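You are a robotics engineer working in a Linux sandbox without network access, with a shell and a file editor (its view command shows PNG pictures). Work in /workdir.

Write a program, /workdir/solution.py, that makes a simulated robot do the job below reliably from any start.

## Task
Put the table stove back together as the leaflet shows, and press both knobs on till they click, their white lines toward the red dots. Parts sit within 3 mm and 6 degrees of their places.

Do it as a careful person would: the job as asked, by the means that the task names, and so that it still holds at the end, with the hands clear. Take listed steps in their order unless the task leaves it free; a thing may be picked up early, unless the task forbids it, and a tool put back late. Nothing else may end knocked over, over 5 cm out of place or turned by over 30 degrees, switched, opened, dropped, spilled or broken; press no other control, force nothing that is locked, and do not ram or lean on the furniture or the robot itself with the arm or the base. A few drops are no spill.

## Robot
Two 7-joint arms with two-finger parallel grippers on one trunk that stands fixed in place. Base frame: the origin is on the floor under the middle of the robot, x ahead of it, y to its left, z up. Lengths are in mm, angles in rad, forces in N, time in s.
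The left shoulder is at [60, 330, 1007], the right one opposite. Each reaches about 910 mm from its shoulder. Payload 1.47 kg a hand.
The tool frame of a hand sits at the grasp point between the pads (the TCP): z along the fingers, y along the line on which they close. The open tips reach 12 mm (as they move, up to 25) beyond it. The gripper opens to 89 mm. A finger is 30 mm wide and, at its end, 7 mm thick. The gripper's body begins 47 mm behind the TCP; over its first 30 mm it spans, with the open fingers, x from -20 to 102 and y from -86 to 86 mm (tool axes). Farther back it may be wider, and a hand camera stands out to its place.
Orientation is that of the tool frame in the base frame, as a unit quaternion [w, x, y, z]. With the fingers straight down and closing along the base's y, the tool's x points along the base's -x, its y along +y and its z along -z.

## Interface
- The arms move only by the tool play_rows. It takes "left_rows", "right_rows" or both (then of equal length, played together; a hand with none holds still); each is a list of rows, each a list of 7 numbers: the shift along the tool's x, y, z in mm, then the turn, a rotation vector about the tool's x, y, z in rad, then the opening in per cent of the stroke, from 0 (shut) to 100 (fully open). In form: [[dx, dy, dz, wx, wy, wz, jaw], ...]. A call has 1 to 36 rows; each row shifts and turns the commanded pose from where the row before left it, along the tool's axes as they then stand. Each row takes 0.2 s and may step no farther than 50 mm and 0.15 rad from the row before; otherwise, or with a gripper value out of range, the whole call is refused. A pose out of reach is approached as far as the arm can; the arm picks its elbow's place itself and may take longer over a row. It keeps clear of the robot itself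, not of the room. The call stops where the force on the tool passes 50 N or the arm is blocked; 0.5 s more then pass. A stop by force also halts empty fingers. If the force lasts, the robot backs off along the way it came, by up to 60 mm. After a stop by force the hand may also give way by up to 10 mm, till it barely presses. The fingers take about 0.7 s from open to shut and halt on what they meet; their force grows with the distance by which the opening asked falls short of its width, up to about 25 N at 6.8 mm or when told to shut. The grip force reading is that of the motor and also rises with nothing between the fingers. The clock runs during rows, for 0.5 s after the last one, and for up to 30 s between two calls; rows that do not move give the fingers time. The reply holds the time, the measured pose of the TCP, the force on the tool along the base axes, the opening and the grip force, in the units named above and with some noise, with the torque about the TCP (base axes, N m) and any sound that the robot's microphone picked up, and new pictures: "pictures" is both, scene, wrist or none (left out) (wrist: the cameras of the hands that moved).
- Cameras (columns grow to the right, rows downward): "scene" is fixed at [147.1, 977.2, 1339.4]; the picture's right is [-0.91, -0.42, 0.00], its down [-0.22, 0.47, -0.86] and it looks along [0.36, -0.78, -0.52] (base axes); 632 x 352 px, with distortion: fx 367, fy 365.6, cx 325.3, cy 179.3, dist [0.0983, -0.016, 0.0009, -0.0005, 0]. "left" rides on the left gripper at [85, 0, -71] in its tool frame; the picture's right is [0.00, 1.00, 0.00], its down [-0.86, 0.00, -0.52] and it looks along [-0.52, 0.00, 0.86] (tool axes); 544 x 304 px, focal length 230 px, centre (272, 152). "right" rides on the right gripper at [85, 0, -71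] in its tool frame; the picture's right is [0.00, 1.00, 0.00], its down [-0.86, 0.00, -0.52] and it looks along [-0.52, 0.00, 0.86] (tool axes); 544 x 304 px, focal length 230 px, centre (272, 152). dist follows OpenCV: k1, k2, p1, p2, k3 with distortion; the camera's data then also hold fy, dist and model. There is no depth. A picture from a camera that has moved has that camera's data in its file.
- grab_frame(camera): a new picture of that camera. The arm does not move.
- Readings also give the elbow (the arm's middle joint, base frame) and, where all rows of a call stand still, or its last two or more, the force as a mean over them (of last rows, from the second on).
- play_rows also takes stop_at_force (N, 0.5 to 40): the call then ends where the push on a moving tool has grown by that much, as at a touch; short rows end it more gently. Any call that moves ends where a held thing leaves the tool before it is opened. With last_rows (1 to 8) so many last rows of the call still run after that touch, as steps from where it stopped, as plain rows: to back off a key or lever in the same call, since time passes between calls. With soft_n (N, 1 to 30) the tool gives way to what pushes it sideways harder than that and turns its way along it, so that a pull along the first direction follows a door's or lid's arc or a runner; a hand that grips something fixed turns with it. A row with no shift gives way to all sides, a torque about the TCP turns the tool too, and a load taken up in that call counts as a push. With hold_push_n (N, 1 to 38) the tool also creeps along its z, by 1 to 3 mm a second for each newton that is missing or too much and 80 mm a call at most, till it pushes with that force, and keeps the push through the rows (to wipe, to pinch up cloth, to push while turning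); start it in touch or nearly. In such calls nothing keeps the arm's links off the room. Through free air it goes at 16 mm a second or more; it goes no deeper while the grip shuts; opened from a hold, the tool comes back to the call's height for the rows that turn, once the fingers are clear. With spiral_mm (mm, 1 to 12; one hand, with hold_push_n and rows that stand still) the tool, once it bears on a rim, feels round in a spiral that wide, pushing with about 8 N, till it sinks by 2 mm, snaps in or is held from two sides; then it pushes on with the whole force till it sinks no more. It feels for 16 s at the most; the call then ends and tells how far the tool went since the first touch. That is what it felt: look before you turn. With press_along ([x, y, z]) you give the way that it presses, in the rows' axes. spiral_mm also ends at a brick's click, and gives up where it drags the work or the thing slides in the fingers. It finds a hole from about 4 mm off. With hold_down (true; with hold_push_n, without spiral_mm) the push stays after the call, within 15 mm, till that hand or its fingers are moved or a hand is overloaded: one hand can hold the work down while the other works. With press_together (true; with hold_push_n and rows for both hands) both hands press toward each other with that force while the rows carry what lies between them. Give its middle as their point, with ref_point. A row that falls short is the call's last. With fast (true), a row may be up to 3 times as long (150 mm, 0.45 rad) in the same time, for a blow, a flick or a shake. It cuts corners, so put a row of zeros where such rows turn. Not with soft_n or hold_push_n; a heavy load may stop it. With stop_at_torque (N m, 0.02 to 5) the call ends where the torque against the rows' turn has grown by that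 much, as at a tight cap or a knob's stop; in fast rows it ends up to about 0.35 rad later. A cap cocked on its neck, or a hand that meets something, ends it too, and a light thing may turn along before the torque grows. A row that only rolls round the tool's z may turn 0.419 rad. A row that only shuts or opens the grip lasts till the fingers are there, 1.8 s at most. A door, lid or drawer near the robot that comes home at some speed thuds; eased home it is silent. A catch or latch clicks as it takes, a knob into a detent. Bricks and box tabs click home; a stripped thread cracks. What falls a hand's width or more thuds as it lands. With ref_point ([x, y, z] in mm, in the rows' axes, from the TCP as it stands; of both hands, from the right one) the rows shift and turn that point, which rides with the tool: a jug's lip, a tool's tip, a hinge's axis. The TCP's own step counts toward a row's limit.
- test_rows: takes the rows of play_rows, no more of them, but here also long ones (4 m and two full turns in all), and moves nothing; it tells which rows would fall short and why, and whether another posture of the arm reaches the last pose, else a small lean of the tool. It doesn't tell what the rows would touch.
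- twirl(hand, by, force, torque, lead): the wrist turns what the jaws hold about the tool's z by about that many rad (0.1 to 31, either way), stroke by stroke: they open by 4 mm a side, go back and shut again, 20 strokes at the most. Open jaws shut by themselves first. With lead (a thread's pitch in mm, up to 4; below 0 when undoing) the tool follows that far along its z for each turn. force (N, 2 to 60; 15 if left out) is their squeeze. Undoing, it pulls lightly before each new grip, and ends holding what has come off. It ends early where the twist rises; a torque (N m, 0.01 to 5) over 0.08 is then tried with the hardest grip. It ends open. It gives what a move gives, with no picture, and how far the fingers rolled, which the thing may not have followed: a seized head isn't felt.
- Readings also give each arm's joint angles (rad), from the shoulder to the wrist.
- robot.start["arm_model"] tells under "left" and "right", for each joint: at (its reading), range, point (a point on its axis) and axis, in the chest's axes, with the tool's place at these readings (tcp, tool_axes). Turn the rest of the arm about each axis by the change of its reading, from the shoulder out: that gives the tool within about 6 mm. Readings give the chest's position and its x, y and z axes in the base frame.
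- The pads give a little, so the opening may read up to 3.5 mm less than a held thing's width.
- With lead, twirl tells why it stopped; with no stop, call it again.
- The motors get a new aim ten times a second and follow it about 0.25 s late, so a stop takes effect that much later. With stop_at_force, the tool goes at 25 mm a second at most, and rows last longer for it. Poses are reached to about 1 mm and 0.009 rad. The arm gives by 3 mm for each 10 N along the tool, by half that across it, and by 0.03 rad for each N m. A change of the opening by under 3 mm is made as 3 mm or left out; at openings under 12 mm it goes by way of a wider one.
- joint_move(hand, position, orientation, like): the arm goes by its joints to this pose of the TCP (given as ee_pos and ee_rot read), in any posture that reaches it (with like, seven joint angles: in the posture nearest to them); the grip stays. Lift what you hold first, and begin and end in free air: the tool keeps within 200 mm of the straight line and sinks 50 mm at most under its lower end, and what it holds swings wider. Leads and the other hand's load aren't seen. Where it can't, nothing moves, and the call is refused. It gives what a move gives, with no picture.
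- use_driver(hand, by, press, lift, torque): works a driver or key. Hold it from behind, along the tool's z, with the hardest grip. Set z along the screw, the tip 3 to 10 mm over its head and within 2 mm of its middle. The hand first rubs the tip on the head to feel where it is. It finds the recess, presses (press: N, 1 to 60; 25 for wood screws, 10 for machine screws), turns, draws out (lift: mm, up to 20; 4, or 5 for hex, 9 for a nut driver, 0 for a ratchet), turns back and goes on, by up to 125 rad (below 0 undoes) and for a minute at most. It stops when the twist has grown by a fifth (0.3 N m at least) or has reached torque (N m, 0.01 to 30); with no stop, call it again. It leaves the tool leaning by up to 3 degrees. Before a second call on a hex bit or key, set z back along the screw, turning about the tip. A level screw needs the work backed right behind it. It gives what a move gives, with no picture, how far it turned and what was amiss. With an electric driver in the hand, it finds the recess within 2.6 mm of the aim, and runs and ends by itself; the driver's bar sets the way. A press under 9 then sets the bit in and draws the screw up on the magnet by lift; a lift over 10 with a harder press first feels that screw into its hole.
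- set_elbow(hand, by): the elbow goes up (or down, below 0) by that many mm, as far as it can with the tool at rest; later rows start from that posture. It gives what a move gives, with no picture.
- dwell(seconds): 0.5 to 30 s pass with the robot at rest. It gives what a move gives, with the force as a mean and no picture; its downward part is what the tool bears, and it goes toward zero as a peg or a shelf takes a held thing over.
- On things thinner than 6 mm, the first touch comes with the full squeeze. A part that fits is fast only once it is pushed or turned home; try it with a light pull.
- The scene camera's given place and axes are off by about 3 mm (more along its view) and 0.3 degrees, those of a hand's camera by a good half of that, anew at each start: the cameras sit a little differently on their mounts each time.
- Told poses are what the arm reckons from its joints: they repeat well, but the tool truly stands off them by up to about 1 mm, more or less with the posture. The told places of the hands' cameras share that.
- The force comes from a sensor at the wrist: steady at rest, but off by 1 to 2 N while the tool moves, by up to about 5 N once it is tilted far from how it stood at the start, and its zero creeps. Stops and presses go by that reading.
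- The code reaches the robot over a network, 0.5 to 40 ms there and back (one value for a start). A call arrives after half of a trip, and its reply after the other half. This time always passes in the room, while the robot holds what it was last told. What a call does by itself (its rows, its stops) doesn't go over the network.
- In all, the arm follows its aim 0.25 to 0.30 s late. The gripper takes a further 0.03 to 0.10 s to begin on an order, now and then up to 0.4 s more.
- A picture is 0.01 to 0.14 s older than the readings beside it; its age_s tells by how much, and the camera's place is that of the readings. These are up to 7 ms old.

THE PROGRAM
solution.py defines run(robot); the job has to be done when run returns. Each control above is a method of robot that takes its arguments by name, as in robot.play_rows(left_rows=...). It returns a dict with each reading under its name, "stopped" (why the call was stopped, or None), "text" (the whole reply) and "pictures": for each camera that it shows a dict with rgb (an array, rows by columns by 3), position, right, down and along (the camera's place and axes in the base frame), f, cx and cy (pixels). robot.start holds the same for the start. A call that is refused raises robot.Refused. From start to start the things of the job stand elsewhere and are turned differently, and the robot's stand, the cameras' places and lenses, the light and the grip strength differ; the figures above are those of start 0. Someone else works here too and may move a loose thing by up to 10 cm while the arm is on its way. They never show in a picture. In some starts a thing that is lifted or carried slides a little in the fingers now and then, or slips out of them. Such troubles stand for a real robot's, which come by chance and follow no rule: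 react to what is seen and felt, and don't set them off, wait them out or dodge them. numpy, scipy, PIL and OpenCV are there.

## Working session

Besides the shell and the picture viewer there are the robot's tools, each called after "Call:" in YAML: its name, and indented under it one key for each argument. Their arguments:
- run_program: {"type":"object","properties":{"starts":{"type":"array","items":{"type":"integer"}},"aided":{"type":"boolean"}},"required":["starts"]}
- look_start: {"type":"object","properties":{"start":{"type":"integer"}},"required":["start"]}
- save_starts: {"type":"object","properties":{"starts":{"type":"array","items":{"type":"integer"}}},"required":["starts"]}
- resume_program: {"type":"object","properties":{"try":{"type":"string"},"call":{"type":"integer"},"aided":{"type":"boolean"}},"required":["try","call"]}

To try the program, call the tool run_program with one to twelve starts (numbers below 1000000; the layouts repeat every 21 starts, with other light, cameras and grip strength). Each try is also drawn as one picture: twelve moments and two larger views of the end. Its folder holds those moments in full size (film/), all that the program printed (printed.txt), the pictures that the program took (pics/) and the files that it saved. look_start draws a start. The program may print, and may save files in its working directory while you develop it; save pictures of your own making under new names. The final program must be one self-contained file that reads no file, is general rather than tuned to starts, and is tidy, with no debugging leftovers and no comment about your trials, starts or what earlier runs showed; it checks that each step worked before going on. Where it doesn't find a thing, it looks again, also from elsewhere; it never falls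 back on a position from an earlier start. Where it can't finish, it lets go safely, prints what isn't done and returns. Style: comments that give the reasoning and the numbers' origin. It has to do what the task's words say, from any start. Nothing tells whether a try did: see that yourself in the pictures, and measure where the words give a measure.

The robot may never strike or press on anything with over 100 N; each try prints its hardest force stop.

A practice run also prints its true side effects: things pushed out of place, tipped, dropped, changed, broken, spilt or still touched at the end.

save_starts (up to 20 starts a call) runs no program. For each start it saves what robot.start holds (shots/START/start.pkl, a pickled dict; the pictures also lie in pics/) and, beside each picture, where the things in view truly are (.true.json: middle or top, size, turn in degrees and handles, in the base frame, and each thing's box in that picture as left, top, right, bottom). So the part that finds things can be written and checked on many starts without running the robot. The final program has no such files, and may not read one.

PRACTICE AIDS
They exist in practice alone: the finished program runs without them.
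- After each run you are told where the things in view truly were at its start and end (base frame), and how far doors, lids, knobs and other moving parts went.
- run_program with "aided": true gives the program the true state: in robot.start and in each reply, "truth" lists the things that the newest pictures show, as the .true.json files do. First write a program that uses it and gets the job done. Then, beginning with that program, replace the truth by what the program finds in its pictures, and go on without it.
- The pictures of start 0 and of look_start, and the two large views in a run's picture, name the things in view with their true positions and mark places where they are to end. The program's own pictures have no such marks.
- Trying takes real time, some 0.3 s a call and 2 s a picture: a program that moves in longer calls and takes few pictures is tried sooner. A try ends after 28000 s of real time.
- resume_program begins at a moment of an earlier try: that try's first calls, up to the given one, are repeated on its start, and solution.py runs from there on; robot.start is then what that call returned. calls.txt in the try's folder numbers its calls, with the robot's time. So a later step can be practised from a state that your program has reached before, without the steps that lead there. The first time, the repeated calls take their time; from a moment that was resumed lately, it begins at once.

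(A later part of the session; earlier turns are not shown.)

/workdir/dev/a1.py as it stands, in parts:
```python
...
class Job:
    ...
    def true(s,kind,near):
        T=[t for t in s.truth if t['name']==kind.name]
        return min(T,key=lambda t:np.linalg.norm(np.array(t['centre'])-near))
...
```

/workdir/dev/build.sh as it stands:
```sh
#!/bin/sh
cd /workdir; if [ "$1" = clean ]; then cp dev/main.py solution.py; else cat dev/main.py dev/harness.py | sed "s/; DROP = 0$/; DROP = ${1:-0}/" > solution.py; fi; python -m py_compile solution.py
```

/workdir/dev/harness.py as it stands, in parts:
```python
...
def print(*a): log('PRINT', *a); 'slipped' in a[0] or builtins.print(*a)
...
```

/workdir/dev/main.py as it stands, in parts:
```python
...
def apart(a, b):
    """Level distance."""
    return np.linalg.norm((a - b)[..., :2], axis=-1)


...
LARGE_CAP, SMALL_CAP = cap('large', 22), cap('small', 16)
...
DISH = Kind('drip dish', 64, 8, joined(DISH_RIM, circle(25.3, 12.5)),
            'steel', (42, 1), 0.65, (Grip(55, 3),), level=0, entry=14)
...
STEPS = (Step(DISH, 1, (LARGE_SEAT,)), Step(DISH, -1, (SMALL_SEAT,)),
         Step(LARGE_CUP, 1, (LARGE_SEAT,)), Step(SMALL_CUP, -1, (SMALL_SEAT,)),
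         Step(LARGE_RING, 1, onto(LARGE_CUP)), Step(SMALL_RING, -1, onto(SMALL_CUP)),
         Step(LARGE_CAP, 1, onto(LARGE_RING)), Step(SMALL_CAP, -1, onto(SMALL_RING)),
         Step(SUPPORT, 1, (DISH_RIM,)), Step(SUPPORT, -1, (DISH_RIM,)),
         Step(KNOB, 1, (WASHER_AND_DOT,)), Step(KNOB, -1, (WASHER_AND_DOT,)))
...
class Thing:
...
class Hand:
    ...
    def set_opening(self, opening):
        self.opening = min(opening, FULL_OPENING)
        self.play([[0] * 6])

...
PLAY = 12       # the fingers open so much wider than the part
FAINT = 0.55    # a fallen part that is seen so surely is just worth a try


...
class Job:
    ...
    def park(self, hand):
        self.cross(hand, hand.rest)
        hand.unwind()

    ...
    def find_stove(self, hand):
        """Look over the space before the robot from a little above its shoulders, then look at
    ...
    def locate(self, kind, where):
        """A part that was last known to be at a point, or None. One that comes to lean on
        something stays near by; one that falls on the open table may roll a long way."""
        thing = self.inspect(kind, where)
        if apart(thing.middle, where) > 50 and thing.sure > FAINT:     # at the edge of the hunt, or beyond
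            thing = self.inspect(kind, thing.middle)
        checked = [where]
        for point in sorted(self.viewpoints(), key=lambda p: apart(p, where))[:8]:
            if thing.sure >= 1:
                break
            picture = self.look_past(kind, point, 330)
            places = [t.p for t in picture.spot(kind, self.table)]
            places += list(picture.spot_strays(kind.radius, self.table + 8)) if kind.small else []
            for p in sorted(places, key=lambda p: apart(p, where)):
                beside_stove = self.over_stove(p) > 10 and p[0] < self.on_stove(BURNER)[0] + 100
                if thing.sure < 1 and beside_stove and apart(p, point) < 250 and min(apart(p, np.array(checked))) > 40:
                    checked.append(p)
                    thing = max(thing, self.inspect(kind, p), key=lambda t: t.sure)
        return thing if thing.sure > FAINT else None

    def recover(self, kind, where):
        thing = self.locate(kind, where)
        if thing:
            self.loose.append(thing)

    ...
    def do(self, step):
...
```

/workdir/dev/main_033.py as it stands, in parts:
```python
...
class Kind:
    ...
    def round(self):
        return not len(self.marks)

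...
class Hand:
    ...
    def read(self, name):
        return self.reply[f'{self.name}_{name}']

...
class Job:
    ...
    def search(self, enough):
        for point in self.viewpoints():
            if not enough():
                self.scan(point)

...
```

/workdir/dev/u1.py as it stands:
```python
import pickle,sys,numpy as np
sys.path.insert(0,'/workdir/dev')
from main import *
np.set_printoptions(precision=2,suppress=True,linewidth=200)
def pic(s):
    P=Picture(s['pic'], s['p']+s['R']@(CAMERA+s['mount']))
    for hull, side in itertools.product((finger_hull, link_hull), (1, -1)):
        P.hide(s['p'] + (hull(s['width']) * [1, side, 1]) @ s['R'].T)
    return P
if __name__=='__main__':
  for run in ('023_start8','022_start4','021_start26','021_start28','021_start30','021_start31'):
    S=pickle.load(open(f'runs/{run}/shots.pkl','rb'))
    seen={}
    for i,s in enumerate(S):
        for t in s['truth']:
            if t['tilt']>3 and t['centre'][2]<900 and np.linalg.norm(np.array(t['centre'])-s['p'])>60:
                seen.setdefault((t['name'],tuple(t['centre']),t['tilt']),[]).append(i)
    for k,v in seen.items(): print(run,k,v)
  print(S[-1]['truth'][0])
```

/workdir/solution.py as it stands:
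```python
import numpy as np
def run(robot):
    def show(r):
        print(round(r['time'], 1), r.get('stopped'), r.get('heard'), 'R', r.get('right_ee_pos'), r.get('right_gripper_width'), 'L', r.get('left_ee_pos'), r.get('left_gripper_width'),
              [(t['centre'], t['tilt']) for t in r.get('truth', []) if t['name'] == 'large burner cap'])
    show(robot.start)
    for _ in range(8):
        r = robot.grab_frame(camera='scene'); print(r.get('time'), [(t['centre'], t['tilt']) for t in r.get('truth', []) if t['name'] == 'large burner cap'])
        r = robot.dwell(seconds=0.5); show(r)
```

```bash
cd /workdir; cp dev/main_033.py solution.py; python - <<'E'
import glob,re,numpy as np
rows=[]
for f in sorted(glob.glob('runs/*/log.txt')):
    L=open(f).read().split('\n'); pend=None
    for l in L:
        if 'held thing left' in l: pend='nat'
        if 'DROP at row' in l: pend='forced'
        m=re.search(r'LANDED (.*) from \[(.*?)\] at (\[(.*?)\]|None) tilt (\S+)',l)
        if m and pend:
            a=np.array(m[2].split(),float); b=np.array(m[4].split(),float) if m[4] else None
            edge=max(abs(a[0]-57)-126,abs(a[1])-235)
            rows.append((edge,a[2],pend,m[1],a,b,m[5],f.split('/')[1])); pend=None
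rows=[r for r in rows if 'dish' not in r[3] and 'support' not in r[3]]
for r in sorted(rows,key=lambda r:r[0]):
    print(f"{r[2][:3]} edge {r[0]:5.0f} z {r[1]:4.0f} {r[3][:18]:18s} went {'-' if r[5] is None else (r[5]-r[4])[:2].round()} z {'-' if r[5] is None else r[5][2]} tilt {r[6]} {r[7]}")
E
```

```text
for edge  -104 z   88 large burner cap   went [ 0. -2.] z 5.0 tilt 6 021_start31
nat edge   -97 z   41 small burner ring  went [-1.  9.] z 0.0 tilt 0 025_start43
for edge   -96 z   40 small burner cup   went [-1.  0.] z -1.0 tilt 0 021_start26
for edge   -96 z   42 small burner cup   went [35. 10.] z 13.0 tilt 33 021_start30
for edge   -95 z   40 small burner cup   went [-8.  4.] z -1.0 tilt 0 021_start26
for edge   -95 z   41 small burner cup   went [-7.  5.] z -1.0 tilt 0 021_start26
for edge   -95 z   41 small burner cup   went [-7.  5.] z -1.0 tilt 0 021_start26
for edge   -95 z   41 small burner cup   went [-5.  5.] z -1.0 tilt 0 021_start26
for edge   -95 z   40 small burner cup   went [0. 0.] z -1.0 tilt 0 021_start26
for edge   -95 z   42 small burner cup   went [1. 1.] z -1.0 tilt 0 021_start26
for edge   -95 z   41 large burner cup   went [-26.   8.] z 4.0 tilt 25 021_start28
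for edge   -95 z   68 large burner cap   went [-3. -3.] z 13.0 tilt 18 021_start30
for edge   -95 z   87 large burner cap   went [-11.  -8.] z 12.0 tilt 97 025_start37
for edge   -95 z   87 small burner cap   went [-3. -3.] z 4.0 tilt 25 025_start39
for edge   -95 z   39 small burner cup   went [ 11. -17.] z 5.0 tilt 50 025_start40
for edge   -95 z   61 large burner ring  went [-32.   4.] z 5.0 tilt 17 025_start42
for edge   -95 z   58 small burner ring  went [-1.  0.] z 0.0 tilt 0 025_start43
for edge   -95 z   59 small burner ring  went [-4. 13.] z 0.0 tilt 0 025_start43
for edge   -95 z   78 small burner ring  went [-1. -1.] z 0.0 tilt 0 025_start43
for edge   -95 z   58 small burner ring  went [-2.  6.] z 0.0 tilt 0 025_start43
for edge   -95 z   86 small burner cap   went [-2.  4.] z 9.0 tilt 0 025_start43
for edge   -95 z   57 small burner ring  went [-6. -4.] z -0.0 tilt 0 025_start45
for edge   -95 z   69 large burner ring  went [ 3. -1.] z 9.0 tilt 17 025_start46
for edge   -95 z   56 large burner cap   went [5. 1.] z 18.0 tilt 17 025_start46
for edge   -95 z   75 small burner cap   went [-4. 13.] z 5.0 tilt 40 027_start55
for edge   -95 z   69 large burner ring  went [-29.  -3.] z 6.0 tilt 19 028_start57
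for edge   -94 z   79 small burner ring  went [-1.  5.] z 0.0 tilt 0 025_start43
for edge   -94 z   59 small burner ring  went [0. 6.] z 0.0 tilt 0 025_start43
for edge   -94 z   69 small burner cap   went [-25.  -8.] z 2.0 tilt 41 028_start58
nat edge   -94 z   64 small burner ring  went [-1.  1.] z 7.0 tilt 23 031_start82
for edge   -93 z   76 large burner ring  went [10. -3.] z 14.0 tilt 7 021_start28
for edge   -93 z   82 large burner cap   went [11. -4.] z 23.0 tilt 7 021_start28
for edge   -93 z   55 small burner ring  went [-1.  2.] z 0.0 tilt 0 025_start43
for edge   -93 z   61 small burner cap   went [ 45. -36.] z 0.0 tilt 180 025_start43
for edge   -93 z   62 small burner cap   went [-72.  17.] z 2.0 tilt 180 025_start48
for edge   -92 z   33 small burner cup   went [-34.   5.] z 5.0 tilt 50 025_start43
nat edge   -91 z   58 large burner cap   went [ -8. -13.] z 2.0 tilt 6 031_start74
for edge   -90 z   49 small burner ring  went [-30.  -7.] z 2.0 tilt 7 025_start39
for edge   -89 z   28 small burner cup   went [-1.  4.] z 3.0 tilt 20 025_start46
for edge   -88 z   49 small burner cap   went [-30.  12.] z 12.0 tilt 45 021_start30
for edge   -87 z   30 small burner cup   went [-37.  16.] z 0.0 tilt 0 025_start43
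for edge   -86 z   55 small burner cap   went [-24.  17.] z 7.0 tilt 8 021_start28
for edge   -85 z   38 large burner ring  went [-43.  -7.] z 13.0 tilt 19 021_start30
for edge   -85 z   38 small burner ring  went [-22. -10.] z 2.0 tilt 6 021_start31
for edge   -85 z   60 large burner ring  went [ 5. -2.] z 26.0 tilt 24 025_start48
for edge   -85 z   48 small burner cap   went [-21.  12.] z 2.0 tilt 0 025_start48
for edge   -84 z   67 large burner cap   went [  6. -24.] z 18.0 tilt 158 021_start26
for edge   -84 z   28 small burner cup   went [-28.  16.] z -0.0 tilt 0 025_start46
for edge   -84 z   42 large burner cup   went [-7.  6.] z 4.0 tilt 16 025_start48
for edge   -84 z   53 small burner cup   went [7. 1.] z 3.0 tilt 0 028_start57
for edge   -84 z   84 knob               went [-25. -11.] z -1.0 tilt 180 030_start68
for edge   -84 z   39 small burner cup   went [-32.  16.] z -1.0 tilt 0 030_start69
for edge   -83 z   66 small burner ring  went [-29.  -8.] z 4.0 tilt 17 028_start57
for edge   -80 z   75 large burner ring  went [-15.   8.] z 21.0 tilt 69 021_start26
for edge   -80 z   49 small burner ring  went [-13. -37.] z 11.0 tilt 37 021_start30
for edge   -79 z   43 large burner cap   went [-10. -31.] z -0.0 tilt 0 025_start46
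for edge   -78 z   24 large burner cup   went [-23.   3.] z -1.0 tilt 0 021_start28
for edge   -78 z   38 small burner ring  went [-19. -15.] z -1.0 tilt 0 025_start37
for edge   -78 z   49 large burner ring  went [ 0. -1.] z 4.0 tilt 14 025_start40
for edge   -77 z   41 large burner ring  went [-28. -13.] z 2.0 tilt 0 025_start48
for edge   -75 z   26 large burner cup   went [-33.   7.] z -0.0 tilt 0 025_start46
for edge   -75 z   26 large burner cup   went [-21.   4.] z 3.0 tilt 12 025_start46
for edge   -74 z   46 small burner ring  went [-12.  -7.] z 1.0 tilt 0 030_start70
for edge   -73 z   42 large burner ring  went [-23. -22.] z 15.0 tilt 31 025_start37
for edge   -71 z   39 large burner ring  went [-34. -15.] z -0.0 tilt 0 025_start48
for edge   -70 z   26 small burner cup   went [-31.  16.] z -1.0 tilt 0 021_start26
for edge   -70 z   46 large burner ring  went [-18. -11.] z -1.0 tilt 0 030_start63
for edge   -70 z   39 large burner cup   went [-35.  12.] z -1.0 tilt 0 030_start69
for edge   -69 z   26 small burner ring  went [-27. -16.] z 1.0 tilt 0 021_start31
for edge   -69 z   29 small burner cup   went [-28.  17.] z -0.0 tilt 0 025_start46
for edge   -67 z   32 small burner cup   went [-29.  40.] z 4.0 tilt 50 021_start28
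for edge   -67 z   39 large burner ring  went [-13. -10.] z 0.0 tilt 0 025_start40
for edge   -65 z   32 large burner cup   went [-35.   4.] z 7.0 tilt 8 021_start26
for edge   -64 z   28 small burner cap   went [-6. 11.] z -0.0 tilt 0 027_start53
for edge   -62 z   25 large burner cup   went [-32.  13.] z 1.0 tilt 0 025_start39
for edge   -62 z   81 knob               went [  0. -14.] z 4.0 tilt 14 029_start67
for edge   -61 z   33 large burner cap   went [-18. -24.] z 2.0 tilt 17 025_start42
for edge   -55 z   70 knob               went [-137.  -32.] z -73.0 tilt 0 021_start26
for edge   -54 z   25 large burner cup   went [-17.  21.] z -0.0 tilt 0 025_start46
for edge   -51 z   24 small burner ring  went [-23. -14.] z 1.0 tilt 0 021_start31
for edge   -51 z   33 large burner cup   went [-10.   3.] z 7.0 tilt 5 025_start37
for edge   -50 z   32 large burner cap   went [-33. -32.] z -1.0 tilt 0 021_start26
for edge   -49 z   33 small burner cap   went [-160.   54.] z -72.0 tilt 180 025_start45
for edge   -48 z   25 large burner ring  went [-11.  -7.] z -0.0 tilt 0 025_start42
for edge   -45 z   25 large burner cap   went [-16. -26.] z 1.0 tilt 0 021_start31
for edge   -45 z   27 large burner cap   went [-18. -32.] z 4.0 tilt 21 025_start48
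for edge   -44 z   26 large burner ring  went [-24.  -4.] z 1.0 tilt 0 025_start39
for edge   -44 z   24 large burner cup   went [-12.  10.] z -0.0 tilt 0 025_start48
for edge   -42 z   25 large burner ring  went [-22. -14.] z -0.0 tilt 0 025_start42
for edge   -41 z   26 large burner cap   went [-17. -24.] z -1.0 tilt 0 021_start26
for edge   -41 z   25 large burner cup   went [-16.   7.] z -0.0 tilt 0 025_start48
for edge   -35 z   18 large burner cup   went [-20.  11.] z -0.0 tilt 0 025_start46
for edge   -28 z   80 knob               went [-1. 22.] z -2.0 tilt 0 029_start64
for edge   -27 z   19 small burner cup   went [-19.   4.] z 0.0 tilt 0 025_start40
for edge   -25 z   26 large burner cup   went [-6. 17.] z -0.0 tilt 0 025_start45
for edge   -25 z   36 large burner cap   went [ -7. -11.] z -0.0 tilt 0 027_start53
for edge   -25 z   24 large burner cup   went [-96.   4.] z -73.0 tilt 180 030_start68
for edge   -21 z   25 large burner cup   went [-6. 13.] z -0.0 tilt 0 025_start45
for edge   -21 z   24 large burner cup   went [-6. 13.] z -0.0 tilt 0 025_start45
for edge   -21 z   13 small burner ring  went [-82. -10.] z -70.0 tilt 180 025_start48
for edge   -20 z   12 small burner cup   went [-92.  15.] z -71.0 tilt 180 025_start39
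for edge   -18 z   28 small burner cap   went [-46.   9.] z -73.0 tilt 180 025_start37
for edge   -16 z   26 large burner cap   went [-1. -4.] z -1.0 tilt 0 021_start26
for edge   -16 z   32 small burner cup   went [-15.   8.] z -1.0 tilt 0 021_start28
for edge   -13 z   12 large burner cup   went [-34.  10.] z -65.0 tilt 40 025_start43
for edge   -13 z   25 small burner cap   went [-115.   16.] z -72.0 tilt 0 025_start46
for edge   -12 z   12 large burner cup   went [-73.   9.] z -71.0 tilt 180 021_start31
for edge   -12 z   25 large burner cap   went [-10. -11.] z -1.0 tilt 0 025_start37
for edge   -12 z   12 large burner ring  went [-46.  -9.] z -51.0 tilt 90 025_start45
for edge   -12 z   12 small burner cup   went [-78.  -9.] z -72.0 tilt 180 025_start48
for edge   -11 z   34 large burner cap   went [-112.  -24.] z -73.0 tilt 180 030_start68
for edge   -10 z   12 large burner ring  went [-68.  -4.] z -72.0 tilt 180 025_start43
for edge    -5 z   22 small burner cup   went [-72.  23.] z -72.0 tilt 180 025_start45
for edge    -4 z   32 small burner ring  went [-58.  -3.] z -73.0 tilt 180 021_start28
for edge    -2 z   12 large burner ring  went [-65.   2.] z -71.0 tilt 180 021_start31
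for edge    -1 z   32 small burner cup   went [-51.  87.] z -73.0 tilt 0 021_start28
for edge    -1 z   20 large burner cap   went [-38. -24.] z -71.0 tilt 180 030_start70
for edge     1 z   12 large burner cap   went [-12. -60.] z -58.0 tilt 97 025_start45
for edge     2 z   12 knob               went [166. 346.] z -71.0 tilt 0 021_start31
for edge     3 z   31 knob               went [   9. -278.] z -814.0 tilt 0 025_start45
for edge     3 z   24 knob               went [-7. 57.] z -73.0 tilt 0 030_start69
for edge     6 z   24 knob               went [ 2. 14.] z -73.0 tilt 0 029_start63
for edge     7 z   28 knob               went [-274.   39.] z -767.0 tilt 0 021_start26
for edge     7 z   11 knob               went - z - tilt None 025_start39
for edge     8 z   12 large burner cup   went [-33.   7.] z -73.0 tilt 0 021_start28
for edge     8 z   13 large burner cap   went [-15.  98.] z -72.0 tilt 0 025_start43
for edge    11 z   11 knob               went [ -8. -31.] z -72.0 tilt 0 025_start42
for edge    12 z   13 small burner cap   went [-36.  63.] z -72.0 tilt 180 025_start40
for edge    15 z   12 knob               went [-101.  161.] z -72.0 tilt 123 021_start30
for edge    16 z   12 large burner cap   went [ -76. -100.] z -73.0 tilt 0 021_start26
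for edge    17 z   28 small burner ring  went [-15.   8.] z -72.0 tilt 180 025_start46
for edge    18 z   20 large burner cap   went [-62.  61.] z -73.0 tilt 180 028_start58
for edge    19 z   23 knob               went [ 5. 25.] z -72.0 tilt 0 029_start65
nat edge    20 z   20 small burner cap   went [-26. 146.] z -71.0 tilt 180 031_start74
for edge    22 z   12 knob               went [ -8. -41.] z -73.0 tilt 0 021_start26
for edge    22 z   43 large burner ring  went [-26.  -6.] z -73.0 tilt 0 025_start37
for edge    22 z   12 small burner cap   went [-10.   9.] z -72.0 tilt 0 025_start46
for edge    23 z   13 knob               went [  7. 200.] z -71.0 tilt 107 025_start45
for edge    24 z   11 large burner cup   went [-15.  -7.] z -73.0 tilt 0 021_start28
for edge    25 z   11 small burner cap   went [-53.  34.] z -72.0 tilt 180 025_start42
for edge    26 z   12 large burner cup   went [-27.  27.] z -71.0 tilt 0 021_start31
nat edge    28 z   12 large burner cap   went [-23.  36.] z -72.0 tilt 180 022_start4
for edge    28 z   20 large burner ring  went [-5. 49.] z -72.0 tilt 180 027_start55
nat edge    29 z   13 small burner ring  went [ -2. -16.] z -72.0 tilt 0 022_start36
for edge    33 z   20 large burner cap   went [7. 0.] z -73.0 tilt 0 030_start63
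for edge    34 z   25 knob               went [-14.  -9.] z -74.0 tilt 0 029_start64
for edge    35 z   13 large burner cap   went [-72.  -1.] z -72.0 tilt 180 025_start40
for edge    35 z   20 small burner ring  went [-19.  -6.] z -73.0 tilt 0 030_start63
for edge    37 z    8 knob               went [ -4. -15.] z -72.0 tilt 0 027_start54
for edge    38 z    6 knob               went [ -4. -16.] z -73.0 tilt 0 029_start66
for edge    39 z   24 small burner cup   went [ 21. -40.] z -72.0 tilt 180 028_start61
for edge    40 z  -36 knob               went [-43. -14.] z -73.0 tilt 123 025_start37
for edge    40 z   12 small burner cap   went [-15.  43.] z -69.0 tilt 40 025_start46
nat edge    40 z   24 small burner cup   went [ 13. -60.] z -73.0 tilt 180 029_start68
nat edge    41 z   20 small burner ring  went [-28.  68.] z -72.0 tilt 180 029_start65
for edge    42 z   20 large burner cap   went [-70.  17.] z -72.0 tilt 180 028_start59
for edge    43 z   12 large burner cup   went [-30.  81.] z -72.0 tilt 0 025_start48
for edge    43 z   -8 knob               went [30. -7.] z -72.0 tilt 123 027_start54
nat edge    44 z  -28 large burner cap   went [ 7. -1.] z -73.0 tilt 0 029_start66
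for edge    44 z   -8 knob               went [-12. -25.] z -73.0 tilt 0 030_start68
for edge    45 z    4 small burner ring  went [-8. -6.] z -73.0 tilt 0 030_start69
nat edge    46 z  -28 small burner cap   went [0. 0.] z -72.0 tilt 0 028_start60
for edge    46 z   20 small burner ring  went [-35. -48.] z -72.0 tilt 180 028_start61
for edge    46 z   15 knob               went [-1. -6.] z -72.0 tilt 0 029_start65
nat edge    47 z   -0 small burner ring  went [ 0. -4.] z -73.0 tilt 0 021_start28
for edge    47 z    6 small burner cup   went [-6.  2.] z -72.0 tilt 0 025_start40
for edge    47 z  -24 knob               went [ -7. -32.] z -71.0 tilt 0 030_start70
nat edge    50 z   13 large burner cup   went [-18.  -1.] z -72.0 tilt 0 024_start47
for edge    50 z  -19 knob               went [ -8. -19.] z -72.0 tilt 0 027_start55
nat edge    50 z  -21 small burner cap   went [  4. -37.] z -72.0 tilt 0 028_start60
for edge    51 z   11 small burner cap   went [-26.  63.] z -72.0 tilt 180 028_start59
for edge    51 z   -2 small burner cap   went [-16.  17.] z -69.0 tilt 40 028_start60
for edge    51 z  -24 knob               went [-6. 19.] z -71.0 tilt 0 030_start70
nat edge    52 z   20 large burner ring  went [0. 1.] z -71.0 tilt 0 031_start82
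nat edge    53 z  -36 large burner ring  went [ 1. -2.] z -71.0 tilt 0 022_start17
for edge    55 z  -24 knob               went [-16.  33.] z -73.0 tilt 0 029_start66
for edge    55 z  -15 small burner cap   went [0. 4.] z -73.0 tilt 0 030_start63
for edge    56 z    3 large burner cap   went [-6. 62.] z -71.0 tilt 180 028_start57
for edge    57 z    4 small burner cup   went [-4. -1.] z -73.0 tilt 0 021_start28
for edge    58 z  -10 small burner cap   went [ 19. -51.] z -73.0 tilt 180 021_start26
for edge    58 z   24 large burner cup   went [-11.   0.] z -72.0 tilt 0 028_start62
nat edge    59 z  -36 small burner cap   went [-2.  0.] z -72.0 tilt 0 024_start47
for edge    59 z  -12 small burner ring  went [-20.  -4.] z -72.0 tilt 0 028_start62
for edge    61 z  -28 small burner ring  went [-29. -18.] z -72.0 tilt 0 028_start60
nat edge    63 z  -28 large burner cap   went [-5. -8.] z -72.0 tilt 0 032_start83
for edge    66 z   -9 large burner ring  went [-9.  2.] z -73.0 tilt 0 025_start37
for edge    67 z  -14 large burner cap   went [-12. -18.] z -73.0 tilt 0 030_start69
for edge    68 z  -36 knob               went [-17. -23.] z -72.0 tilt 0 025_start40
for edge    69 z  -25 knob               went [-24. -33.] z -72.0 tilt 0 028_start60
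nat edge    69 z  -23 large burner cup   went [2. 2.] z -73.0 tilt 0 030_start69
nat edge    72 z  -37 large burner ring  went [2. 1.] z -72.0 tilt 0 024_start44
nat edge    76 z  -36 small burner ring  went [ 4. 17.] z -72.0 tilt 0 022_start4
nat edge   101 z  -24 small burner cup   went [0. 2.] z -71.0 tilt 0 026_start51
nat edge   107 z  -36 large burner cap   went [ -5. -16.] z -72.0 tilt 0 022_start11
nat edge   133 z  -54 large burner cap   went [-1. -1.] z -71.0 tilt 0 031_start74
```

```bash
cd /workdir; python - <<'E'
import glob,re,numpy as np
rows=[]
for f in sorted(glob.glob('runs/02[7-9]*/log.txt')+glob.glob('runs/03*/log.txt')):
    for l in open(f):
        m=re.search(r'INSPECT #(\d+) \[(.*?)\] (\S+) \[(.*?)\] err \[(.*?)\](.*)',l)
        if m:
            e=np.linalg.norm(np.array(m[5].split(),float)); rows.append((float(m[3]),e,np.linalg.norm((np.array(m[2].split(),float)-np.array(m[4].split(),float))[:2]),f.split('/')[1],m[1],m[6].strip()))
a=np.array([r[:3] for r in rows])
for lo,hi in ((-9,.55),(.55,.7),(.7,.8),(.8,.9),(.9,1),(1,1.1),(1.1,9)):
    s=a[(a[:,0]>=lo)&(a[:,0]<hi)]; print(lo,hi,'n',len(s),'true(<8mm)',(s[:,1]<8).sum())
for r in sorted(rows):
    if .5<r[0]<1.05: print(f'{r[0]:.2f} err {r[1]:.0f} dist {r[2]:.0f}',*r[3:])
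E
cp dev/main.py dev/main_033.py; cat dev/w4.py | head -40
```

```text
-9 0.55 n 11 true(<8mm) 0
0.55 0.7 n 3 true(<8mm) 0
0.7 0.8 n 0 true(<8mm) 0
0.8 0.9 n 1 true(<8mm) 1
0.9 1 n 2 true(<8mm) 0
1 1.1 n 5 true(<8mm) 5
1.1 9 n 159 true(<8mm) 159
0.53 err 175 dist 43 028_start59 86 TILT 97 seen 139
0.55 err 18 dist 92 029_start65 58 yaw 2.7 TILT 37 seen 25
0.64 err 80 dist 62 029_start67 71 TILT 14 seen 180
0.69 err 93 dist 31 029_start67 74 TILT 14 seen 169
0.80 err 2 dist 7 028_start59 65 TILT 97 seen 122
0.96 err 18 dist 47 029_start64 69 TILT 0 seen 171
0.98 err 17 dist 23 029_start64 64 TILT 0 seen 171
1.04 err 2 dist 38 027_start54 74 TILT 123 seen 134
from u1 import *
import main
KINDS={k.name:k for k in (s.kind for s in STEPS)};KINDS['stove knob']=KNOB
class R: start={}
class H: pass
def state(run,idx,ndone,where):
    S=pickle.load(open(f'/workdir/runs/{run}/shots.pkl','rb'))
    j=Job(R);j.stove,j.stove_yaw=S[idx]['stove'];j.done=list(STEPS[:ndone])
    first={};now={}
    def th(t): k=KINDS[t['name']];return Thing(k,np.r_[t['centre'][:2],j.table],t['yaw']+(90 if k is KNOB else 45))
    for s in S[:11]:
        for t in s['truth']:
            if t['name'] in KINDS: first.setdefault((t['name'],tuple(t['centre'])),t)
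    j.sites=[th(t) for t in first.values()]
    step=STEPS[ndone]
    for t in j.sites:
        for s in STEPS[ndone+1:]:
            if s.kind is t.kind and (t.kind not in (DISH,SUPPORT) or (t.p[1]-j.stove[1])*s.side>0) and t not in j.loose: j.loose.append(t)
    shots=iter(S[idx:idx+3])
    def look_down(*a):
        h=H();h.look=lambda:pic(next(shots));return j.look(h)
    j.look_down=look_down;j.scan=lambda *a:None
    t=j.inspect(step.kind,np.array(where,float));j.loose.append(t)
    return j,step,t
if __name__=='__main__':
  out=[]
  for a in (('028_start57',92,8,[724,295,812]),('028_start58',87,8,[747,397,839]),('028_start61',76,8,[712,30,897])):
    j,step,t=state(*a);out.append((j.stove,j.stove_yaw,[(x.kind.name,x.p,x.yaw,x.lean) for x in j.loose],[(x.kind.name,x.p,x.yaw) for x in j.sites]))
    print(a,t.p,t.yaw,t.lean,[(x.kind.name,x.p) for x in j.loose])
    p,g=j.choose_relay(step,t,[]);print(p.cost,p.hand.name,p.grip.out,p.tilt,gripping(p.grip,t,p.pick_turn,p.tilt).angles,g.p);continue
    for hand in j.hands[:1]:
      for g in t.kind.grips:
        for turn in range(-180,181,90):
            print(g.out,turn,[ (tilt,round(c)) for tilt in range(-60,61,10) if np.isfinite(c:=j.end_cost(hand,g,t,turn,tilt,dr))],gripping(g,t,turn,0).angles.round(),round(hand.slack(gripping(g,t,turn,0))))
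    for s in j.sites:
        if s.kind.radius>=64: print('site',s.p,j.is_free(s.p,t),j.over_stove(s.p).round(),bool(j.plan_relay(t,s.p,(0,),())))
  pickle.dump(out,open('/tmp/w4.pkl','wb'))
```

```bash
cd /workdir; python - <<'E'
s=open('dev/main.py').read()
old="FAINT = 0.55    # a fallen part that is seen so surely is just worth a try\n"
new="FAINT = 0.75    # a fallen part that is seen so surely is just worth a try\n"
assert old in s; s=s.replace(old,new)
old="        if apart(thing.middle, where) > 50 and thing.sure > FAINT:     # at the edge of the hunt, or beyond\n"
new="        if apart(thing.middle, where) > 50:     # at the edge of the hunt, or beyond\n"
assert old in s; s=s.replace(old,new)
open('dev/main.py','w').write(s)
E
cat > solution.py <<'E'
def run(robot):
    robot.play_rows(left_rows=[[0, -22, 0, 0, 0, 0, 100]] * 0 + [[0, 22, 0, 0, 0, 0, 100]] * 10, pictures='both')
E
for s in 033_start104 033_start106 034_start113; do tail -1 runs/$s/calls.txt; done
```

```text
215 459.0 s play_rows
234 513.6 s play_rows
204 448.6 s play_rows
```

Call:
resume_program:
  try: "033_start104"
  call: 215

```text
start 104: the program ran to its end; ended at 462 s after 1 calls; force stops 0; side effects: none; picture: runs/036_start104/film.png
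truly, at the start (base frame, mm): drip dish middle [541.0, 360.0, 746.0], turned 152.0 degrees; large burner cup middle [446.0, 196.0, 752.0], turned -92.0 degrees; large burner ring middle [468.0, 106.0, 748.0], turned -87.0 degrees; large burner cap middle [455.0, -86.0, 748.0], turned -96.0 degrees; pan support middle [803.0, 401.0, 769.0], turned -20.0 degrees; drip dish middle [568.0, -384.0, 746.0], turned -88.0 degrees; small burner cup middle [475.0, 6.0, 752.0], turned 90.0 degrees; small burner ring middle [437.0, -190.0, 748.0], turned 7.0 degrees; small burner cap middle [415.0, -7.0, 748.0], turned -116.0 degrees; pan support middle [790.0, -353.0, 769.0], turned 164.0 degrees; stove knob middle [414.0, 281.0, 752.0], turned -122.0 degrees; stove knob middle [432.0, -296.0, 752.0], turned -75.0 degrees; table stove middle [651.0, 0.0, 783.0], turned -90.0 degrees
truly, at the end (base frame, mm): drip dish middle [663.0, 127.0, 818.0], turned 137.0 degrees; large burner cup middle [661.0, 128.0, 826.0], turned -92.0 degrees; large burner ring middle [662.0, 127.0, 840.0], turned 63.0 degrees; large burner cap middle [662.0, 127.0, 849.0], turned -81.0 degrees; pan support middle [663.0, 127.0, 841.0], turned -90.0 degrees; drip dish middle [662.0, -127.0, 818.0], turned -73.0 degrees; small burner cup middle [662.0, -128.0, 826.0], turned -60.0 degrees; small burner ring middle [662.0, -128.0, 840.0], turned 7.0 degrees; small burner cap middle [662.0, -128.0, 849.0], turned -146.0 degrees; pan support middle [662.0, -128.0, 841.0], turned 180.0 degrees; stove knob middle [560.0, 36.0, 826.0], turned -90.0 degrees; stove knob middle [560.0, -36.0, 826.0], turned -90.0 degrees; table stove middle [652.0, 0.0, 783.0], turned -90.0 degrees
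```

Call:
resume_program:
  try: "033_start106"
  call: 234

```text
start 106: the program ran to its end; ended at 516 s after 1 calls; force stops 0; side effects: none; picture: runs/037_start106/film.png
truly, at the start (base frame, mm): drip dish middle [532.0, 384.0, 746.0], turned 39.0 degrees; large burner cup middle [500.0, 146.0, 752.0], turned -82.0 degrees; large burner ring middle [493.0, 46.0, 748.0], turned -89.0 degrees; large burner cap middle [513.0, -155.0, 748.0], turned 156.0 degrees; pan support middle [740.0, 417.0, 769.0], turned 158.0 degrees; drip dish middle [524.0, -468.0, 746.0], turned -96.0 degrees; small burner cup middle [521.0, -83.0, 752.0], turned -90.0 degrees; small burner ring middle [514.0, -244.0, 748.0], turned -98.0 degrees; small burner cap middle [500.0, -21.0, 748.0], turned -68.0 degrees; pan support middle [781.0, -483.0, 769.0], turned -138.0 degrees; stove knob middle [609.0, 226.0, 752.0], turned 111.0 degrees; stove knob middle [478.0, -321.0, 752.0], turned 79.0 degrees
truly, at the end (base frame, mm): drip dish middle [712.0, 78.0, 818.0], turned 24.0 degrees; large burner cup middle [712.0, 78.0, 826.0], turned -66.0 degrees; large burner ring middle [713.0, 78.0, 840.0], turned -59.0 degrees; large burner cap middle [712.0, 78.0, 849.0], turned 171.0 degrees; pan support middle [712.0, 78.0, 841.0], turned 90.0 degrees; drip dish middle [713.0, -178.0, 818.0], turned -63.0 degrees; small burner cup middle [713.0, -177.0, 826.0], turned -105.0 degrees; small burner ring middle [713.0, -177.0, 840.0], turned -115.0 degrees; small burner cap middle [713.0, -177.0, 849.0], turned -84.0 degrees; pan support middle [713.0, -178.0, 841.0], turned -90.0 degrees; stove knob middle [610.0, -14.0, 826.0], turned -93.0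 degrees; stove knob middle [610.0, -86.0, 826.0], turned -90.0 degrees
```

Call:
resume_program:
  try: "034_start113"
  call: 204

```text
start 113: the program ran to its end; ended at 451 s after 1 calls; force stops 0; side effects: none; picture: runs/038_start113/film.png
truly, at the start (base frame, mm): drip dish middle [567.0, 354.0, 746.0], turned -2.0 degrees; large burner cup middle [443.0, 132.0, 752.0], turned -82.0 degrees; large burner ring middle [464.0, 48.0, 748.0], turned -168.0 degrees; large burner cap middle [470.0, -161.0, 748.0], turned 33.0 degrees; pan support middle [829.0, 348.0, 769.0], turned -90.0 degrees; drip dish middle [489.0, -489.0, 746.0], turned -12.0 degrees; small burner cup middle [451.0, -94.0, 752.0], turned -92.0 degrees; small burner ring middle [478.0, -247.0, 748.0], turned -92.0 degrees; small burner cap middle [432.0, -28.0, 748.0], turned -22.0 degrees; pan support middle [686.0, -491.0, 769.0], turned 74.0 degrees; stove knob middle [459.0, 284.0, 752.0], turned -58.0 degrees; stove knob middle [433.0, -356.0, 752.0], turned 108.0 degrees; table stove middle [651.0, -50.0, 783.0], turned -90.0 degrees
truly, at the end (base frame, mm): drip dish middle [662.0, 77.0, 818.0], turned -33.0 degrees; large burner cup middle [661.0, 78.0, 826.0], turned -82.0 degrees; large burner ring middle [661.0, 78.0, 840.0], turned -168.0 degrees; large burner cap middle [661.0, 77.0, 849.0], turned 168.0 degrees; pan support middle [663.0, 77.0, 841.0], turned -180.0 degrees; drip dish middle [662.0, -178.0, 818.0], turned 19.0 degrees; small burner cup middle [662.0, -178.0, 826.0], turned -47.0 degrees; small burner ring middle [663.0, -177.0, 840.0], turned 119.0 degrees; small burner cap middle [663.0, -178.0, 849.0], turned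 -52.0 degrees; pan support middle [662.0, -178.0, 841.0], turned 90.0 degrees; stove knob middle [560.0, -14.0, 826.0], turned -90.0 degrees; stove knob middle [560.0, -86.0, 826.0], turned -90.0 degrees
```

```bash
cd /workdir; dev/build.sh; cat >> solution.py <<'E'

def _assemble(j):
    j.hands[0].set_opening(60)
    for hand in j.hands: j.park(hand)
    for hand in j.hands: j.find_stove(hand)
    j.done = list(STEPS[:6])
    j.search(lambda: len(j.loose) == 5)
    j.sites = list(j.loose) + [Thing(DISH, np.array([526., 496, j.table]), 0), Thing(DISH, np.array([477., -351, j.table]), 0)]
    j.recover(LARGE_CAP, np.array([526., 44, 840]))
    for step in STEPS[6:]: j.do(step)
Job.assemble = _assemble
E
```

```text
(no output)
```

Call:
resume_program:
  try: "034_start120"
  call: 136
  aided: true

```text
start 120: the program ran to its end; ended at 954 s after 219 calls; force stops 0; side effects: stove cap large on the floor; picture: runs/039_start120/film.png
truly, at the start (base frame, mm): drip dish middle [526.0, 496.0, 746.0], turned -145.0 degrees; large burner cup middle [472.0, 240.0, 752.0], turned -91.0 degrees; large burner ring middle [453.0, 156.0, 748.0], turned -83.0 degrees; large burner cap middle [451.0, -75.0, 748.0], turned -70.0 degrees; pan support middle [770.0, 481.0, 769.0], turned -94.0 degrees; drip dish middle [477.0, -351.0, 746.0], turned 92.0 degrees; small burner cup middle [427.0, 0.0, 752.0], turned -95.0 degrees; small burner ring middle [431.0, -153.0, 748.0], turned -90.0 degrees; small burner cap middle [445.0, 333.0, 748.0], turned 65.0 degrees; pan support middle [716.0, -378.0, 769.0], turned 14.0 degrees; stove knob middle [580.0, 346.0, 752.0], turned 50.0 degrees; stove knob middle [436.0, -221.0, 752.0], turned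 -59.0 degrees; table stove middle [652.0, 50.0, 783.0], turned -90.0 degrees
truly, at the end (base frame, mm): drip dish middle [662.0, 178.0, 818.0], turned 171.0 degrees; large burner cup middle [662.0, 178.0, 826.0], turned 59.0 degrees; large burner ring middle [662.0, 178.0, 840.0], turned -68.0 degrees; large burner cap middle [287.0, -228.0, 8.0], turned -43.0 degrees; pan support middle [770.0, 481.0, 769.0], turned -94.0 degrees; drip dish middle [662.0, -77.0, 818.0], turned 122.0 degrees; small burner cup middle [663.0, -78.0, 826.0], turned -110.0 degrees; small burner ring middle [663.0, -78.0, 840.0], turned -106.0 degrees; small burner cap middle [445.0, 333.0, 748.0], turned 65.0 degrees; pan support middle [716.0, -378.0, 769.0], turned 14.0 degrees; stove knob middle [581.0, 344.0, 752.0], turned 49.0 degrees; stove knob middle [436.0, -221.0, 752.0], turned -59.0 degrees
Stopped: no large burner cap was found. Not done: large burner cap on the left, small burner cap on the right, pan support on the left, pan support on the right, knob on the left, knob on the right
```

```bash
cd /workdir; cut -c1-130 runs/039_start120/log.txt | grep -v "scan #" | head -50
```

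```text
[  1   308]    ! play_rows ['heard: thud, thud']
[  8   319] stove [586.4  49.9 810.5] 0.12 mount [ 0.3 -1.3  1.7] [[652.0, 50.0, 783.0]]
[ 15   340] stove [585.9  50.9 810.4] -0.39 mount [ 1.4  1.1 -2.1] [[652.0, 50.0, 783.0]]
[ 30   381] LANDED large burner cap from [-60.  -7.  30.] at [-299. -279. -810.] tilt 180
[ 39   402]   INSPECT #10 [526.  44. 840.] 0.36 [509.2 119.8 827. ] no truth
[ 45   420]   INSPECT #13 [517. 120. 827.] 0.48 [604.4 170.  825.3] no truth
[ 53   441]   INSPECT #17 [360.   3. 746.] 0.35 [373.9 -40.4 752.9] err [ 94.8 187.9 746.1] TILT 180 seen 98
[ 60   466]   INSPECT #20 [381. -60. 746.] 0.37 [365.8 -11.3 744.6] err [ 84.9 215.3 741.7] TILT 180 seen 129
[ 66   486]   INSPECT #23 [ 456. -210.  746.] 0.47 [ 437.7 -220.7  747.9] err [151.7   2.6 746.3] TILT 180 seen 37
[ 76   514]   INSPECT #27 [377.  82. 746.] 0.38 [365.5 147.3 743.2] err [ 84.4 374.5 740.7] TILT 180 seen 133
[ 88   549]   INSPECT #32 [386. 142. 746.] 0.40 [369.9  87.3 736.7] err [ 90.6 315.3 730.9] TILT 180 seen 106
[ 98   577]   INSPECT #36 [ 677. -314.  746.] 0.31 [ 667.6 -393.   754.8] err [ 379.6 -163.8  754.7] TILT 180 seen 169
[104   597]   INSPECT #39 [ 643. -365.  746.] 0.44 [ 717.8 -320.1  736.3] err [427.6 -94.  735.4] TILT 180 seen 152
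[113   628]   INSPECT #42 [ 660. -424.  746.] 0.42 [ 741.1 -426.5  756.2] err [ 457.5 -205.   751.5] TILT 180 seen 114
[120   652]    ! play_rows ['right hand out of reach, approached as far as the arm can: row 5 (row 5: joint 2, 4 at its end (1 is 
[123   661]    ! play_rows ['right hand out of reach, approached as far as the arm can: row 9 (row 9: joint 2, 4 at its end (1 is 
[124   661]   INSPECT #46 [ 352. -222.  746.] 0.60 [ 426.5 -221.6  760.1] err [139.5   6.4 760.1] TILT 180 seen 180
[125   674]    ! play_rows ['right hand out of reach, approached as far as the arm can: row 2 (row 2: joint 2, 4 at its end (1 is 
[128   683]    ! play_rows ['right hand out of reach, approached as far as the arm can: row 9 (row 9: joint 2, 4 at its end (1 is 
[133   688]   INSPECT #49 [ 377. -265.  746.] 0.41 [ 430.1 -221.1  754. ] err [141.5   4.6 753.4] TILT 180 seen 160
[143   715]   INSPECT #53 [741. 409. 746.] 0.37 [717.5 486.  744.7] err [432.5 711.2 744. ] TILT 180 seen 155
[149   736]   INSPECT #56 [699. 451. 746.] 0.31 [721.6 494.  738.9] err [433.7 720.9 738.8] TILT 180 seen 10
[155   756]   INSPECT #59 [707. 518. 746.] 0.40 [780.2 539.  733. ] err [492.8 765.5 732.8] TILT 180 seen 169
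[158   777]    ! play_rows ['left hand out of reach, approached as far as the arm can: row 7 (row 7: joint 2, 4 at its end (1 is a
[161   786]    ! play_rows ['left hand out of reach, approached as far as the arm can: row 10 (row 10: joint 2, 4 at its end (1 is
[166   790]   INSPECT #63 [384. 254. 746.] 0.58 [438.7 330.1 734.1] err [155.6 558.1 733.1] TILT 180 seen 29
[167   804]    ! play_rows ['left hand out of reach, approached as far as the arm can: row 4 (row 4: joint 2, 4 at its end (1 is a
[170   813]    ! play_rows ['left hand out of reach, approached as far as the arm can: row 8 (row 8: joint 2, 4 at its end (1 is a
[175   818]   INSPECT #66 [383. 313. 746.] 0.56 [446.5 327.7 739.1] err [154.7 559.  736.5] TILT 180 seen 132
[181   836]   INSPECT #69 [454. 351. 746.] 0.63 [441.1 333.  735.1] err [156.9 558.9 734.3] TILT 180 seen 25
[217   946] PRINT Stopped: no large burner cap was found. Not done: large burner cap on the left, small burner cap on the right, p
[219   954] cpu 288.283225693
```

```bash
cd /workdir; dev/build.sh clean; cmp dev/main.py solution.py && diff dev/main_031.py solution.py | grep '^>' ; cp solution.py dev/main_040.py
```

```text
> FAINT = 0.75    # a fallen part that is seen so surely is just worth a try
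>         stopped = hand.move(*map(Pose.at_least, way, heights), pose, step=20)
>         if not stopped and not hand.is_at(pose):
>             hand.move(pose, step=10)    # an arm that set out under a push ends off by its give
>         if apart(thing.middle, where) > 50:     # at the edge of the hunt, or beyond
>         """Bring the load to its seat and let go. Returns it as it should then stand. A load that
>         bears too early may only have slid down in the fingers, so it gets a second look before
>         the hand feels round for the seat."""
>         for feel in (False, True, True):
>             if feel and height > SEATED:
>     finally:
>         job.stand_clear()
```

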